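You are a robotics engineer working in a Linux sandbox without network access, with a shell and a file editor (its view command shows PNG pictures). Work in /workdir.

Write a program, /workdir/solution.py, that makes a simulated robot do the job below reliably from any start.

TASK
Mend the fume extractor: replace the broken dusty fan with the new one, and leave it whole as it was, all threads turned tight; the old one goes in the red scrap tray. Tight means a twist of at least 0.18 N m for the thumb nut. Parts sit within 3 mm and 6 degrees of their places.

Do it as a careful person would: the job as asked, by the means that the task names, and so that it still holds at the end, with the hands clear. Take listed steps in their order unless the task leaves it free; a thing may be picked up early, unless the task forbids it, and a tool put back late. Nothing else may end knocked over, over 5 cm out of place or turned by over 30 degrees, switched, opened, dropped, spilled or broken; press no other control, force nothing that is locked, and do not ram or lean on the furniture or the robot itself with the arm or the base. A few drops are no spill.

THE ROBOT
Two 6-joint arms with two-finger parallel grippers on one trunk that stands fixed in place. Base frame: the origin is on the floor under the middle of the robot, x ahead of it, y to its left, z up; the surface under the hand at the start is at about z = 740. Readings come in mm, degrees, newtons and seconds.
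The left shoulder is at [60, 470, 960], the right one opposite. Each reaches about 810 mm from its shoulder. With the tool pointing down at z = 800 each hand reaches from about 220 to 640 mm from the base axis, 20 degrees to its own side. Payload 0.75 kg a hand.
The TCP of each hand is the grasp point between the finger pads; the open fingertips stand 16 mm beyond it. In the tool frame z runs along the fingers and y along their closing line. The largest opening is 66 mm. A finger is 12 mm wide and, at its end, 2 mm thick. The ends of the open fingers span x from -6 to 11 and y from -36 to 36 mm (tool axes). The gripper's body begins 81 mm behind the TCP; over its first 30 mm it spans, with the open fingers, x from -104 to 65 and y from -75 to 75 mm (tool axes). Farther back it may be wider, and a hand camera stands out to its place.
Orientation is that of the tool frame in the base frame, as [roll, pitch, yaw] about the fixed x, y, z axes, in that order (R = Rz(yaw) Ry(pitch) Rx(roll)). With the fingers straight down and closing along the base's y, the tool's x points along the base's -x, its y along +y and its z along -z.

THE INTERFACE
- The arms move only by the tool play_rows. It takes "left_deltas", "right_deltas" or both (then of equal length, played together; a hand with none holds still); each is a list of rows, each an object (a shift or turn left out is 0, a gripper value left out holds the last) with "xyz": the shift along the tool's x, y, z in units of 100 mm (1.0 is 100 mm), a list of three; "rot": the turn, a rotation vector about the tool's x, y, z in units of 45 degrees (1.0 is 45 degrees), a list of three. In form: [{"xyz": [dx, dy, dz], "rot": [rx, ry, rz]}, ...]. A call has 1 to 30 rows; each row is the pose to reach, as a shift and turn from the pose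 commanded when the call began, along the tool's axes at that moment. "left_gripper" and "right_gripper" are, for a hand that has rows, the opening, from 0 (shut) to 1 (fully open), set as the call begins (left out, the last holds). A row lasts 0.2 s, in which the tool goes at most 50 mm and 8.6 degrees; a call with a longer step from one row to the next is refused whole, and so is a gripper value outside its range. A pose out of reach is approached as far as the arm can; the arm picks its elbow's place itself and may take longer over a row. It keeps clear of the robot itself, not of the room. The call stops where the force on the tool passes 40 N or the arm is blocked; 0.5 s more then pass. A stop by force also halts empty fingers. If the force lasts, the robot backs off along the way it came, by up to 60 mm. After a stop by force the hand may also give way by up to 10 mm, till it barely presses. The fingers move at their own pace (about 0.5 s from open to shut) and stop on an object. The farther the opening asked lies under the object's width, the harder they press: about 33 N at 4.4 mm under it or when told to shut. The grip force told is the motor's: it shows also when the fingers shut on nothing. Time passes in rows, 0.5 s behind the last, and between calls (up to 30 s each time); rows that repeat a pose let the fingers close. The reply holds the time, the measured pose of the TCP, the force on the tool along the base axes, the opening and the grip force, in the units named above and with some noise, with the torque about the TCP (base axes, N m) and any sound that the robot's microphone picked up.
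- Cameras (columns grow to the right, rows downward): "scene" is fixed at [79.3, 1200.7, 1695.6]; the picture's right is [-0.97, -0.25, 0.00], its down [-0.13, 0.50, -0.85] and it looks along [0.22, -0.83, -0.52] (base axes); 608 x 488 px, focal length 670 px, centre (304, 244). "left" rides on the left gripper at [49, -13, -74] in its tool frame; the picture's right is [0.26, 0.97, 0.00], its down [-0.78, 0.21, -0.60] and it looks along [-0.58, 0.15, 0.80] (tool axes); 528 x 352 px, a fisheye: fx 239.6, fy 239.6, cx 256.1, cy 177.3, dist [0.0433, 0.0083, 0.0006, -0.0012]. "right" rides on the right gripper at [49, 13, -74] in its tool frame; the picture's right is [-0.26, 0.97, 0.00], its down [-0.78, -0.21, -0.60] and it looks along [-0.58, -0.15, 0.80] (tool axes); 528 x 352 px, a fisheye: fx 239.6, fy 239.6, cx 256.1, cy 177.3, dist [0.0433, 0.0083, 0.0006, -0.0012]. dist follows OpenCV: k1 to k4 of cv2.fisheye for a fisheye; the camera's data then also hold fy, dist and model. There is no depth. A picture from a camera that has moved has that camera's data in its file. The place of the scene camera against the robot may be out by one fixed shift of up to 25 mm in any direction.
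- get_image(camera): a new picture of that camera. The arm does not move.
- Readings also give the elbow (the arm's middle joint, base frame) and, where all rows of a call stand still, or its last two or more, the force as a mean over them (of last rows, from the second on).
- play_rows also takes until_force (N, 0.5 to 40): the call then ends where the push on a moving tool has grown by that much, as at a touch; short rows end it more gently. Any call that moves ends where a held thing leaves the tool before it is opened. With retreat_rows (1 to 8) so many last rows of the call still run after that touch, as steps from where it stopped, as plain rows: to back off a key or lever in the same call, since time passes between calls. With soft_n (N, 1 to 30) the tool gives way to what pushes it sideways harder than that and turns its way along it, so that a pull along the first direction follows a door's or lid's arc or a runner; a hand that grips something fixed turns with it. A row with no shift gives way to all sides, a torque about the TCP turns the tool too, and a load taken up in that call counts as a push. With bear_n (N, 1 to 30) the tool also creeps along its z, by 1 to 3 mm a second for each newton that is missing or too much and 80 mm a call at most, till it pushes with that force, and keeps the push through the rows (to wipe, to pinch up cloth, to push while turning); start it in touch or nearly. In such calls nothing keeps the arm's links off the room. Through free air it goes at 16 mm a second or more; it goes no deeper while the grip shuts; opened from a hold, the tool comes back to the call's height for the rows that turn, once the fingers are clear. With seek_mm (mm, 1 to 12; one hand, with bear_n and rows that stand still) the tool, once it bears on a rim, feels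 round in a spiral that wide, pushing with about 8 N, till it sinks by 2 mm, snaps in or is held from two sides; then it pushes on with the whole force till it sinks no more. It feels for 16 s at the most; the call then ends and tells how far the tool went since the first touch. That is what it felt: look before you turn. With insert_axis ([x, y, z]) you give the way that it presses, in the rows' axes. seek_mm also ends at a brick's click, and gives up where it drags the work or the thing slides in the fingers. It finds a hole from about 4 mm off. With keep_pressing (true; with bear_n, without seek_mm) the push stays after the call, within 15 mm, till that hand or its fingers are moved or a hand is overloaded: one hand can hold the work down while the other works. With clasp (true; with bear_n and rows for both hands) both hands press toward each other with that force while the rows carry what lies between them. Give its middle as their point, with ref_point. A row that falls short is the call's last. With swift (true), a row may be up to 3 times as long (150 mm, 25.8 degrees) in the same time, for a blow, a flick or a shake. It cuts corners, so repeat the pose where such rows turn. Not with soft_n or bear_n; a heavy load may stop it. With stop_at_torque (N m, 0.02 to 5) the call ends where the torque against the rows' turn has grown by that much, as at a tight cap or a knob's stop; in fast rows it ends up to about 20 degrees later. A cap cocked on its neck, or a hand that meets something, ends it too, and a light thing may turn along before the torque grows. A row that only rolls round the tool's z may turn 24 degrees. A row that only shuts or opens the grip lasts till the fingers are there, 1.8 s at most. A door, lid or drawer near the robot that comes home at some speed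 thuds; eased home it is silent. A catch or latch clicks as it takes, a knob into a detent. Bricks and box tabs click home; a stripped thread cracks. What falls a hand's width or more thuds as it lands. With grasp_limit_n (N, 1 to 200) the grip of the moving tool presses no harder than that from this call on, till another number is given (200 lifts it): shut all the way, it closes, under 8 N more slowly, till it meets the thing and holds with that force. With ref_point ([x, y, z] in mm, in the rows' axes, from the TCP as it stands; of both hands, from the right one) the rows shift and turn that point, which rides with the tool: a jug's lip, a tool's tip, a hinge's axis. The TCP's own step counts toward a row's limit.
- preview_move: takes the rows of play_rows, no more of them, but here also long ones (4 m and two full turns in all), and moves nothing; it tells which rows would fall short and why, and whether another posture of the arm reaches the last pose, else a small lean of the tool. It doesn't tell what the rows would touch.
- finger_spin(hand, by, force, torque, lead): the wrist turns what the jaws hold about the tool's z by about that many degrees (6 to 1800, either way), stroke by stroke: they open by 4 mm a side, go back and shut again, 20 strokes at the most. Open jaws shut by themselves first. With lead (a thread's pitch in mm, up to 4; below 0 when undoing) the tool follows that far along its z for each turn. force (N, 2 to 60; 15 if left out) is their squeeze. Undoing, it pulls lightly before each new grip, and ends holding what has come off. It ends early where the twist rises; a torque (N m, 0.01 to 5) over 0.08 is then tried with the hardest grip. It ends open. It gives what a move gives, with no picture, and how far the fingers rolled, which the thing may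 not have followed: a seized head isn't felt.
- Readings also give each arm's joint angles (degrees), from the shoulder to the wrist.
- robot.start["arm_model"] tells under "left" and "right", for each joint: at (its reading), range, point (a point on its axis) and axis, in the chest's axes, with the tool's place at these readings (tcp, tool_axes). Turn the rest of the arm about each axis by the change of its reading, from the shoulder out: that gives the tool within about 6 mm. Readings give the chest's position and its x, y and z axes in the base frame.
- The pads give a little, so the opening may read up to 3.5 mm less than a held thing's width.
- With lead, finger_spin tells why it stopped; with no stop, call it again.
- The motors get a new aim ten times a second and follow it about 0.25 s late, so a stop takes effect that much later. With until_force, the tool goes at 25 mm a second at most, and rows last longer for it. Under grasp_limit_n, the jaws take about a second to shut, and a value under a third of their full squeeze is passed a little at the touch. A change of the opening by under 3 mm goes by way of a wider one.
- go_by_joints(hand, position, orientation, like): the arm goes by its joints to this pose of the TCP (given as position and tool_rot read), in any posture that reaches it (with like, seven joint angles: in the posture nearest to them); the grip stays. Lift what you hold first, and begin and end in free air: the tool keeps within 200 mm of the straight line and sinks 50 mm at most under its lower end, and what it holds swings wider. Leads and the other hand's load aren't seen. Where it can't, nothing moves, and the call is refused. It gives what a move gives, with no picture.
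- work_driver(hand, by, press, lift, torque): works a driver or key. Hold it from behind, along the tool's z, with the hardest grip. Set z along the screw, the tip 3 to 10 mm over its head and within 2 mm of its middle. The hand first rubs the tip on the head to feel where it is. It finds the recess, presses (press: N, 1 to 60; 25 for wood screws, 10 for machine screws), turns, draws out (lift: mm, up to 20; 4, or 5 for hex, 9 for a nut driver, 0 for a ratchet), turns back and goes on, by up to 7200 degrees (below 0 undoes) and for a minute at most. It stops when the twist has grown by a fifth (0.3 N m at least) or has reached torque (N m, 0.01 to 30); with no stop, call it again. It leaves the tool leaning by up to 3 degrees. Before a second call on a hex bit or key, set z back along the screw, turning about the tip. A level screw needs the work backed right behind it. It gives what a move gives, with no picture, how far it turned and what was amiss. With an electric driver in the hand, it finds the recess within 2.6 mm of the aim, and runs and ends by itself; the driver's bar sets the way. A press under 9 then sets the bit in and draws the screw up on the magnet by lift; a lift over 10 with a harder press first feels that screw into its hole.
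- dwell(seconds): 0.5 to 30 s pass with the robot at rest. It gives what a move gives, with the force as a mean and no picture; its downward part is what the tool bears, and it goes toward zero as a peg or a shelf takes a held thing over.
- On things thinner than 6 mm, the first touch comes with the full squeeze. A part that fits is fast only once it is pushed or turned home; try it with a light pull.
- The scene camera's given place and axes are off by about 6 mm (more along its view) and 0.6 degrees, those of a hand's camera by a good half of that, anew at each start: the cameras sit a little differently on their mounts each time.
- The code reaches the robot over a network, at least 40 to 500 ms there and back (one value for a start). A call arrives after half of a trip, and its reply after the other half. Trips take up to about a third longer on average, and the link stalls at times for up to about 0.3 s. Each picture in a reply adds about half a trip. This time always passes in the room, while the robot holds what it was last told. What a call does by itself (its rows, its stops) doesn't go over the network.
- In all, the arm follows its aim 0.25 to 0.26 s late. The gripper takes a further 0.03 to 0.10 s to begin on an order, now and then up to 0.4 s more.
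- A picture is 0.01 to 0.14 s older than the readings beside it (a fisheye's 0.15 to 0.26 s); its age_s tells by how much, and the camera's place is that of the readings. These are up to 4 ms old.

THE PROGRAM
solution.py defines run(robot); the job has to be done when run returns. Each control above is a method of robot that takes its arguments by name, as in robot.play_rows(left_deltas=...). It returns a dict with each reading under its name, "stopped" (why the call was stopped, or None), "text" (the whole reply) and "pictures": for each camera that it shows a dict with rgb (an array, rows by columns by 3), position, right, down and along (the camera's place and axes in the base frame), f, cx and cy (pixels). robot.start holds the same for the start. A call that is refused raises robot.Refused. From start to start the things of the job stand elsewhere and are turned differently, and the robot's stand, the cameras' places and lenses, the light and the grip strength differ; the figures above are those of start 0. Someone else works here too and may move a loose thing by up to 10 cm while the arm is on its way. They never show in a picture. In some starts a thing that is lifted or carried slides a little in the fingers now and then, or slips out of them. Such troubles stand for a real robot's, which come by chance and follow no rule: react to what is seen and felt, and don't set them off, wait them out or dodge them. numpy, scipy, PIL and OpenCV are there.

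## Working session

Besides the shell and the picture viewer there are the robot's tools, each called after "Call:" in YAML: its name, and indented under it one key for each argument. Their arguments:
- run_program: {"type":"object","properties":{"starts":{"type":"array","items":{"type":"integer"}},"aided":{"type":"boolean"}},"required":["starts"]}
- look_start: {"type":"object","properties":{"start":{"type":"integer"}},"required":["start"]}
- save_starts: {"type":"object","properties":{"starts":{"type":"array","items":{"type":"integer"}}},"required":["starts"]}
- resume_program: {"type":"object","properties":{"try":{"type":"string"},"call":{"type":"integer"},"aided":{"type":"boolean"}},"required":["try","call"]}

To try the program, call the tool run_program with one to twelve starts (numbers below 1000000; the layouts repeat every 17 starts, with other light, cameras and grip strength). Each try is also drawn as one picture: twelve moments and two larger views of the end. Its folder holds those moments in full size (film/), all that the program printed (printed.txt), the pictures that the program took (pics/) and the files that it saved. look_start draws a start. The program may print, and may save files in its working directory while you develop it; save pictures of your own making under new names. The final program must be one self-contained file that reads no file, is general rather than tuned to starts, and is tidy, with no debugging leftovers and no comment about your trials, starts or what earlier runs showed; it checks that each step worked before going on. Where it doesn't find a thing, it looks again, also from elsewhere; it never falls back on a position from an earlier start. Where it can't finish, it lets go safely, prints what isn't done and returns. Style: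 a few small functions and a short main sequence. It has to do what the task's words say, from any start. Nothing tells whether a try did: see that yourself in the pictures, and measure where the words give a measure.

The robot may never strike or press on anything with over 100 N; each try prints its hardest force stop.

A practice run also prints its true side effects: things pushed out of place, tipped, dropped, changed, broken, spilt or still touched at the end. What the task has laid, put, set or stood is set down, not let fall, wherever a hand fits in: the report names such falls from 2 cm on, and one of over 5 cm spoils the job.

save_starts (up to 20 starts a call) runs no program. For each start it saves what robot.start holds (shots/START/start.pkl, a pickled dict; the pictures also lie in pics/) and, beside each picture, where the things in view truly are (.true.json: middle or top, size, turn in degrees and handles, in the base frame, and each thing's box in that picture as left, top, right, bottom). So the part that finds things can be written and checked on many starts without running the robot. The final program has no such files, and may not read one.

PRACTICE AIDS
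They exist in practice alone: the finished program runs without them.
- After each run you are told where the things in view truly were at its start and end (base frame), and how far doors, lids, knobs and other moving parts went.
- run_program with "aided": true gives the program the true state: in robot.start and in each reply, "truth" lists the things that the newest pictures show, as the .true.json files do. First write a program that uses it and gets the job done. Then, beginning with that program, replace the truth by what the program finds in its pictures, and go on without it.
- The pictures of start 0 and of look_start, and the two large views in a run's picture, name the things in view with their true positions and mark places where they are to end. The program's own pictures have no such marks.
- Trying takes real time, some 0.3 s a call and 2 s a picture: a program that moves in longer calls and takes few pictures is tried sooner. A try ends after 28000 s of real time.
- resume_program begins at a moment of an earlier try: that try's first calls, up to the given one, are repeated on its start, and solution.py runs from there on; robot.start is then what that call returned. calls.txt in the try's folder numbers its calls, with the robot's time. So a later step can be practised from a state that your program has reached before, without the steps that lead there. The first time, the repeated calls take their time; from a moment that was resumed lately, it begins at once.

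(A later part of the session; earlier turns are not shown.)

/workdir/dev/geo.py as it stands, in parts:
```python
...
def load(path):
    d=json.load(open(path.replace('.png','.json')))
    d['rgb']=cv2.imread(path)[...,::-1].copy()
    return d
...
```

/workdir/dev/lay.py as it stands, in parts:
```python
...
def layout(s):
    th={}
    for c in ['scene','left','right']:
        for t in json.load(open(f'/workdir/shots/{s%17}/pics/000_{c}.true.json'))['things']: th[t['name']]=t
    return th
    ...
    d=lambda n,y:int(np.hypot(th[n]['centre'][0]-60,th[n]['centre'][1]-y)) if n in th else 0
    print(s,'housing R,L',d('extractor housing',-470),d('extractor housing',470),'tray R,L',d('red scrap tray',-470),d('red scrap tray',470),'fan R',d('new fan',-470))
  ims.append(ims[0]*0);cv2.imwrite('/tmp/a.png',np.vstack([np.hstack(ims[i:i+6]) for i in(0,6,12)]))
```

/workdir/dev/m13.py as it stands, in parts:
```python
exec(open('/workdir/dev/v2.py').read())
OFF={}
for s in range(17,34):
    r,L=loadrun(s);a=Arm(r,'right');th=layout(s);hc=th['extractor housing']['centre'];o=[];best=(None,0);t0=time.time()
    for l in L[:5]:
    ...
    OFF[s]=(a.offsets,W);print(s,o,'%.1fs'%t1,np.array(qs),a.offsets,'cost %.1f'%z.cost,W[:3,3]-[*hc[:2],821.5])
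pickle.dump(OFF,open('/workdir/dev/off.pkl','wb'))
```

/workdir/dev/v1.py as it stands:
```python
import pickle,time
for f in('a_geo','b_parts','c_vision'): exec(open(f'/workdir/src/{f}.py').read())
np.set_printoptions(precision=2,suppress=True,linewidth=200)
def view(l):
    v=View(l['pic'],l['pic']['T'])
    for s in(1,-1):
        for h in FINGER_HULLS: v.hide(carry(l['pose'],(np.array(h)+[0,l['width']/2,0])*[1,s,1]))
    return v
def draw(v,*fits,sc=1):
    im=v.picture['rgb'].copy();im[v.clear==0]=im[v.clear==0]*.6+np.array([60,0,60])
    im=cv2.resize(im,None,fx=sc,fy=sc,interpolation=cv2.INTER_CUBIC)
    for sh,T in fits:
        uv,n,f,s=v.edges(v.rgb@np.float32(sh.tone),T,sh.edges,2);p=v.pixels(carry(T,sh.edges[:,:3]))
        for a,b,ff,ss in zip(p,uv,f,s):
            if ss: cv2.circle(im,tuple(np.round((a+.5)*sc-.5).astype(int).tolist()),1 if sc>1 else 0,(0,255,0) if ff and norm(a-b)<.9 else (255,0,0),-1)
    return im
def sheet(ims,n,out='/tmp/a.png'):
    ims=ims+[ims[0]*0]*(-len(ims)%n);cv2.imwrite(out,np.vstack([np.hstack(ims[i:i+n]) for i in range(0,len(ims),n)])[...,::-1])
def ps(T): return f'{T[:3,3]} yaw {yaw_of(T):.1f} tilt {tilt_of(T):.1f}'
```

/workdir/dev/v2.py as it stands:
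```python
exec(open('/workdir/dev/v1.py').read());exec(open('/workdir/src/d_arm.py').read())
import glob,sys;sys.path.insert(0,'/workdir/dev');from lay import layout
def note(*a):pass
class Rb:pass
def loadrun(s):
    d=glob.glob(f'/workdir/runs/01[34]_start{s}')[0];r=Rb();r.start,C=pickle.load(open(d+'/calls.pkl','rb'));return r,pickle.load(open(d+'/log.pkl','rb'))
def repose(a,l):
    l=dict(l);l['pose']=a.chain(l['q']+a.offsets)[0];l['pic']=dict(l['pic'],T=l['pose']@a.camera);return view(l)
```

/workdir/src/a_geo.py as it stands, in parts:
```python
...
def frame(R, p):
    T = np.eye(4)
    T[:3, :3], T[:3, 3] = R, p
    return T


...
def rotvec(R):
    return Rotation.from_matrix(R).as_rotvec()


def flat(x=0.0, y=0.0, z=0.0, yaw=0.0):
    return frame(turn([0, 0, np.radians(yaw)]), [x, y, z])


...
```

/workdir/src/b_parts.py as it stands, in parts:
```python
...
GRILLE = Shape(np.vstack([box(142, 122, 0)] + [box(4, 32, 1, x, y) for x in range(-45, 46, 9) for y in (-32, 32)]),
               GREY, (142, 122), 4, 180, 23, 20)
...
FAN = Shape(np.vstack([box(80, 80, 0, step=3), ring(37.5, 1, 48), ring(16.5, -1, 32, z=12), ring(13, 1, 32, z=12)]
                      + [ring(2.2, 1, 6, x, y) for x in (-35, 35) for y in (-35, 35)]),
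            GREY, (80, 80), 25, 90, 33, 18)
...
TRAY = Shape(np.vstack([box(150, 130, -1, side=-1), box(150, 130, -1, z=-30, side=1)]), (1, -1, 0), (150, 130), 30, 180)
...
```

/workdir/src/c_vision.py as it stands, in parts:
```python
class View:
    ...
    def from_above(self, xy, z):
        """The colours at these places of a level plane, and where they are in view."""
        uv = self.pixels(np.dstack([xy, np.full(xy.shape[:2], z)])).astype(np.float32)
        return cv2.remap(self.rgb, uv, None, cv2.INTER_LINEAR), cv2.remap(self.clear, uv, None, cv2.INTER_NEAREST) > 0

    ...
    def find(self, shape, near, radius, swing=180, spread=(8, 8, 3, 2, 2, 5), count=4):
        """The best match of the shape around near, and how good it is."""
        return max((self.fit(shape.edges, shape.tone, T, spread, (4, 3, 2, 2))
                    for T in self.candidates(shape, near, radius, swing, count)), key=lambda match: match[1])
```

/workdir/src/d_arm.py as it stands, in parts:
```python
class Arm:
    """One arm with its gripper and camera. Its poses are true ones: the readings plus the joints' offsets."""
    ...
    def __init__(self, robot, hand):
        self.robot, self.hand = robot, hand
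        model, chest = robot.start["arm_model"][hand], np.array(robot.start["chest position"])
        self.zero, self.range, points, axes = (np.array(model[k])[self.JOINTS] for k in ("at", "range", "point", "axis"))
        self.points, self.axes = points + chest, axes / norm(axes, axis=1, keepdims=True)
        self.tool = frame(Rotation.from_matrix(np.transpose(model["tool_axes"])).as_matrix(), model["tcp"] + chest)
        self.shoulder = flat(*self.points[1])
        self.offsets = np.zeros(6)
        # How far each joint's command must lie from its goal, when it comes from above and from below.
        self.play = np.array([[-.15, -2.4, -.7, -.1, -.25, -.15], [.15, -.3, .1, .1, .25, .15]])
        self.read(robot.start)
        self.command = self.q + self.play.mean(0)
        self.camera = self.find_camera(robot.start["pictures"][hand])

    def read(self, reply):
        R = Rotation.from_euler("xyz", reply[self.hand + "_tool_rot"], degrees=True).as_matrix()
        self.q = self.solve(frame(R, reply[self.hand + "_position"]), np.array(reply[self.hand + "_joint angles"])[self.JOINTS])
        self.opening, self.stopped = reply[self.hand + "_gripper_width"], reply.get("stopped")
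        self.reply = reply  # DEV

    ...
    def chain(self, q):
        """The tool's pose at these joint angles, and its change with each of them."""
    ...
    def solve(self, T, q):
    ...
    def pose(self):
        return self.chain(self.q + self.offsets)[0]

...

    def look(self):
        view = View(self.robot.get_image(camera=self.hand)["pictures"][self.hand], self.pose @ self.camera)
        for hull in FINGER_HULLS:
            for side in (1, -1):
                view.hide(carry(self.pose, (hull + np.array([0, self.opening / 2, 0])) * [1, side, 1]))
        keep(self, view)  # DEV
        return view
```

```bash
cd /workdir; cat > dev/m14.py <<'E'
exec(open('/workdir/dev/v2.py').read())
camT=lambda p:frame(Rotation.from_matrix(np.transpose([p[k] for k in('right','down','along')])).as_matrix(),p['position'])
OFF=pickle.load(open('/workdir/dev/off.pkl','rb'));DD={}
for s in range(17,34):
    r,L=loadrun(s);a=Arm(r,'right');X=inv(a.pose)@camT(r.start['pictures']['right']);a.offsets,W=OFF[s];D=[];dr=[]
    for l in L[:3]+L[5:9]:
        v=repose(a,l);T,q=v.find(GRILLE,W,30,6,(15,15,15,5,5,5),6)
        if q<.7: continue
        D.append((l['q'],inv(v.pose)@T,a.solve(camT(l['pic'])@inv(X),l['q']),l['pic']['age_s']));dr.append(norm((camT(l['pic'])@inv(X)-a.chain(l['q'])[0])[:3,3]))
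    DD[s]=D
    if s in(18,26,29,32,21):
        print(s,np.array(dr),[d[3] for d in D],'mount',(inv(X)@a.camera)[:3,3])
        for q,T,_,_ in D:
            E=inv(W)@a.chain(q+a.offsets)[0]@a.camera@T;print('   ',E[:3,3],np.degrees(rotvec(E[:3,:3])),q)
pickle.dump(DD,open('/workdir/dev/dd.pkl','wb'))
E
python3 dev/m14.py
```

```text
18 [0.39 0.38 0.37 0.95 0.94 0.84] [0.215, 0.212, 0.202, 0.2, 0.213, 0.226] mount [-0.72 -3.46 -3.02]
    [-4.61  0.32 -0.14] [ 0.34 -0.52 -0.58] [55.18 22.93 58.73  0.02 97.5  55.14]
    [ 2.73 -1.18 -0.55] [ 0.01 -0.16 -0.33] [ 45.16 -11.28 104.27   0.03  87.33  45.12]
    [-2.   -0.33 -0.21] [-0.06 -0.11 -0.08] [ 47.94   6.2  106.25  -0.01  66.9   -0.2 ]
    [ 1.33  0.07 -0.94] [ 0.12 -0.1  -1.02] [ 43.53   6.25 115.59  -0.16  57.94  29.77]
    [-0.6   0.2   0.82] [ 0.05 -0.12  0.46] [ 52.42  11.58 107.16   0.05  60.2  -30.54]
    [1.27 0.06 0.33] [ 0.02 -0.1   0.63] [ 48.43  12.12 109.15  -0.13  57.42 -74.54]
21 [0.42 0.75 1.   0.4  0.59 0.8 ] [0.177, 0.199, 0.182, 0.193, 0.187, 0.198] mount [-2.49 -0.44  0.38]
    [ 0.11  1.56 -0.53] [ 0.38  0.3  -0.06] [55.1  22.8  59.02  0.02 97.34 55.25]
    [ 2.25 -0.1   1.79] [ 0.2   0.01 -0.12] [ 44.93 -11.34 104.15   0.1   87.29  44.97]
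    [-0.11 -0.12 -0.15] [-0.13  0.14 -0.02] [52.55 22.7  82.06  0.   75.09  0.  ]
    [-0.06  0.03  0.1 ] [0.24 0.01 0.07] [48.86 22.32 93.21 -0.11 65.29 30.75]
    [-0.08 -0.17  0.08] [ 0.01 -0.12  0.  ] [ 56.17  27.21  82.72  -0.04  69.17 -31.16]
    [ 0.25  0.25 -0.04] [-0.04 -0.05 -0.04] [ 52.89  27.43  84.49  -0.08  66.86 -74.63]
26 [0.37 0.5  0.38 0.77 0.45 1.35 1.33] [0.248, 0.235, 0.236, 0.234, 0.246, 0.256, 0.261] mount [-2.88  0.24  0.71]
    [-2.08 -8.87  7.9 ] [ 0.11 -0.49 -0.42] [55.19 22.96 58.86 -0.09 97.51 55.13]
    [  0.6  -10.52  11.44] [ 0.86 -0.42 -0.53] [ 45.16 -11.3  104.12  -0.11  87.36  45.13]
    [11.58 -6.69  2.49] [ 0.32 -0.13 -0.63] [31.3  15.81 69.63  0.1  93.97 31.46]
    [-5.15 -3.07 -0.8 ] [ 0.16 -0.43  0.08] [50.92 31.16 67.98 -0.   80.41 -0.02]
    [ 4.32  1.36 -1.33] [-0.11 -0.4  -2.39] [47.57 30.13 80.76 -0.01 70.46 31.02]
    [-1.41  1.16  1.72] [ 0.39 -0.28  1.13] [ 54.23  35.32  68.55  -0.13  75.18 -31.48]
    [2.25 0.56 0.44] [ 0.13 -0.29  1.19] [ 51.24  35.66  70.42  -0.09  73.02 -74.88]
29 [0.79 0.63 0.52 0.81 0.15 0.87 1.07] [0.23, 0.242, 0.232, 0.243, 0.246, 0.225, 0.232] mount [-2.07  0.06  2.52]
    [-0.1  -2.14  1.72] [ 0.5  -0.15 -0.75] [55.24 22.94 58.79 -0.01 97.66 55.09]
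    [ 6.58 -9.67  5.04] [ 0.92 -0.74 -0.94] [ 45.08 -11.2  104.18   0.03  87.19  45.23]
    [11.31 -3.73  0.47] [ 0.04 -0.12 -0.65] [31.21 15.74 69.76  0.08 93.68 31.36]
    [-6.6  -3.32 -1.73] [ 0.14 -0.52  0.53] [45.86 24.46 79.04 -0.   75.95 -0.29]
    [ 4.1   1.3  -0.89] [ 0.2  -0.11 -2.21] [42.3  24.18 90.29 -0.06 66.42 30.87]
    [-0.42  0.43  2.21] [ 0.15 -0.64  0.87] [ 49.39  29.16  79.14  -0.02  71.15 -31.16]
    [2.92 1.59 0.4 ] [ 0.43 -0.49  0.81] [ 46.09  29.3   81.27  -0.05  68.31 -74.74]
32 [0.49 0.53 0.71 0.79 0.36 0.58 0.93] [0.205, 0.209, 0.213, 0.219, 0.212, 0.196, 0.217] mount [-1.19  0.9  -1.67]
    [-1.76 -6.47  4.22] [-0.03 -0.26 -0.15] [55.22 22.99 58.79 -0.03 97.46 54.97]
    [ 1.31 -8.96  1.73] [ 0.41 -0.26 -0.17] [ 45.07 -11.55 104.34   0.03  87.1   45.02]
    [ 5.09 -4.36  2.  ] [-0.38 -0.5  -0.31] [31.36 15.74 69.93 -0.01 93.55 31.61]
    [-3.48 -0.78 -0.79] [-0.26 -0.52  0.23] [31.61 19.24 87.47 -0.11 73.13 -0.01]
    [ 2.98 -0.24 -0.52] [-0.12 -0.38 -1.2 ] [27.65 18.94 98.32 -0.04 63.28 30.51]
    [-0.61  0.58  1.06] [ 0.13 -0.27  0.55] [ 35.34  23.93  88.19  -0.07  67.2  -30.98]
    [1.12 0.43 0.3 ] [0.27 0.23 0.42] [ 31.8   24.02  90.44  -0.01  64.19 -74.74]
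```

```bash
cd /workdir; sed -i 's/^    def look(self):$/    def look(self):\n        self.read(self.robot.dwell(seconds=.5))/' src/d_arm.py; cat > dev/m15.py <<'E'
exec(open('/workdir/dev/v2.py').read())
DD=pickle.load(open('/workdir/dev/dd.pkl','rb'));OFF={};ims=[]
grid=np.moveaxis(np.mgrid[150:700:4,-750:330:4],0,-1).astype(float)
for s in range(17,34):
    r,L=loadrun(s);a=Arm(r,'right');th=layout(s);h=th['extractor housing'];W=flat(*h['centre'][:2],821.5,h['yaw'])
    def f(x):
        o=[x*.3]
        for q,T,_,_ in DD[s]:
            F=a.chain(q+x)[0]@a.camera@T;o+=[(F-W)[:3,3]*.1,F[:2,2]*100]
        return np.concatenate(o)
    a.offsets=OFF[s]=least_squares(f,np.zeros(6)).x
    V=[repose(a,l) for l in L[:5]];o=[]
    for sh,n,z in((FAN,'new fan',765),(TRAY,'red scrap tray',770)):
        c=th[n]['centre'] if n in th else [318,-29];o=[]
        for v in V:
            T,q=v.find(sh,flat(v.pose[0,3]+120,v.pose[1,3],z),330 if sh is TRAY else 250,spread=(10,10,5,2,2,5),count=4);o.append('%.2f/%-3.0f'%(q,norm(T[:2,3]-c[:2])))
        print(s if sh is FAN else '  ',n[:7],*o,end=' ' if sh is FAN else '\n')
    best=np.full(grid.shape[:2],1e9);im=np.zeros((*best.shape,3))
    for v in V:
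        rgb,ok=v.from_above(grid,740);d=norm(grid-v.pose[:2,3],axis=2)+1e9*~ok;im[d<best]=rgb[d<best];best=np.minimum(best,d)
    im=np.ascontiguousarray(im.transpose(1,0,2)[::-1]).astype(np.uint8);im=cv2.resize(im,None,fx=2,fy=2);cv2.putText(im,str(s-17),(3,20),0,.7,(255,255,0),2)
    for y in(-470,470): cv2.circle(im,(-45,int((330-y)/2)),292,(0,255,255))
    ims.append(im)
pickle.dump(OFF,open('/workdir/dev/off2.pkl','wb'));sheet(ims,6)
E
python3 dev/m15.py
```

```text
17 new fan 0.62/6   0.60/1   0.28/233 0.20/167 0.24/21     red scr 0.77/9   0.41/17  0.55/10  0.27/596 0.24/605
18 new fan 0.33/255 0.59/4   0.67/3   0.65/8   0.17/192    red scr 0.50/11  0.00/726 0.29/474 0.38/686 0.25/735
19 new fan 0.40/200 0.39/5   0.69/2   0.77/5   0.64/7      red scr 0.55/4   0.38/447 0.61/5   0.28/587 0.33/495
20 new fan 0.72/11  0.35/204 0.67/10  0.30/550 0.32/559    red scr 0.35/625 0.00/737 0.32/630 0.39/852 0.25/754
21 new fan 0.33/365 0.69/4   0.66/3   0.77/3   0.73/10     red scr 0.71/5   0.00/604 0.36/624 0.45/815 0.25/622
22 new fan 0.65/1   0.59/3   0.66/1   0.69/4   0.73/4      red scr 0.60/4   0.50/39  0.36/17  0.33/704 0.25/723
23 new fan 0.26/386 0.60/3   0.31/541 0.32/305 0.54/11     red scr 0.67/3   0.50/12  0.13/452 0.25/753 0.24/692
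24 new fan 0.40/307 0.49/12  0.65/13  0.18/226 0.62/2      red scr 0.72/3   0.41/4   0.27/549 0.00/647 0.25/644
25 new fan 0.35/207 0.54/4   0.70/3   0.65/3   0.26/172    red scr 0.70/2   0.65/4   0.44/520 0.36/579 0.41/754
26 new fan 0.40/267 0.45/4   0.48/3   0.61/12  0.18/426    red scr 0.50/11  0.35/525 0.33/603 0.44/842 0.22/656
27 new fan 0.41/264 0.66/5   0.71/2   0.68/5   0.70/5      red scr 0.56/4   0.38/535 0.55/5   0.38/597 0.35/628
28 new fan 0.32/211 0.63/1   0.36/458 0.31/145 0.69/3      red scr 0.71/6   0.37/35  0.42/4   0.35/670 0.25/705
29 new fan 0.46/24  0.46/1   0.56/10  0.63/10  0.59/22     red scr 0.58/9   0.34/56  0.31/8   0.28/669 0.26/717
30 new fan 0.33/299 0.63/5   0.75/4   0.70/1   0.47/12     red scr 0.60/5   0.46/484 0.75/15  0.29/619 0.37/544
31 new fan 0.32/294 0.58/5   0.59/3   0.61/6   0.56/4      red scr 0.19/15  0.27/389 0.34/30  0.41/611 0.25/702
32 new fan 0.33/228 0.45/6   0.45/1   0.54/8   0.49/9      red scr 0.47/445 0.40/547 0.33/29  0.09/724 0.34/560
33 new fan 0.32/462 0.32/282 0.33/290 0.64/3   0.68/2      red scr 0.80/2   0.85/5   0.16/364 0.31/614 0.37/202
```

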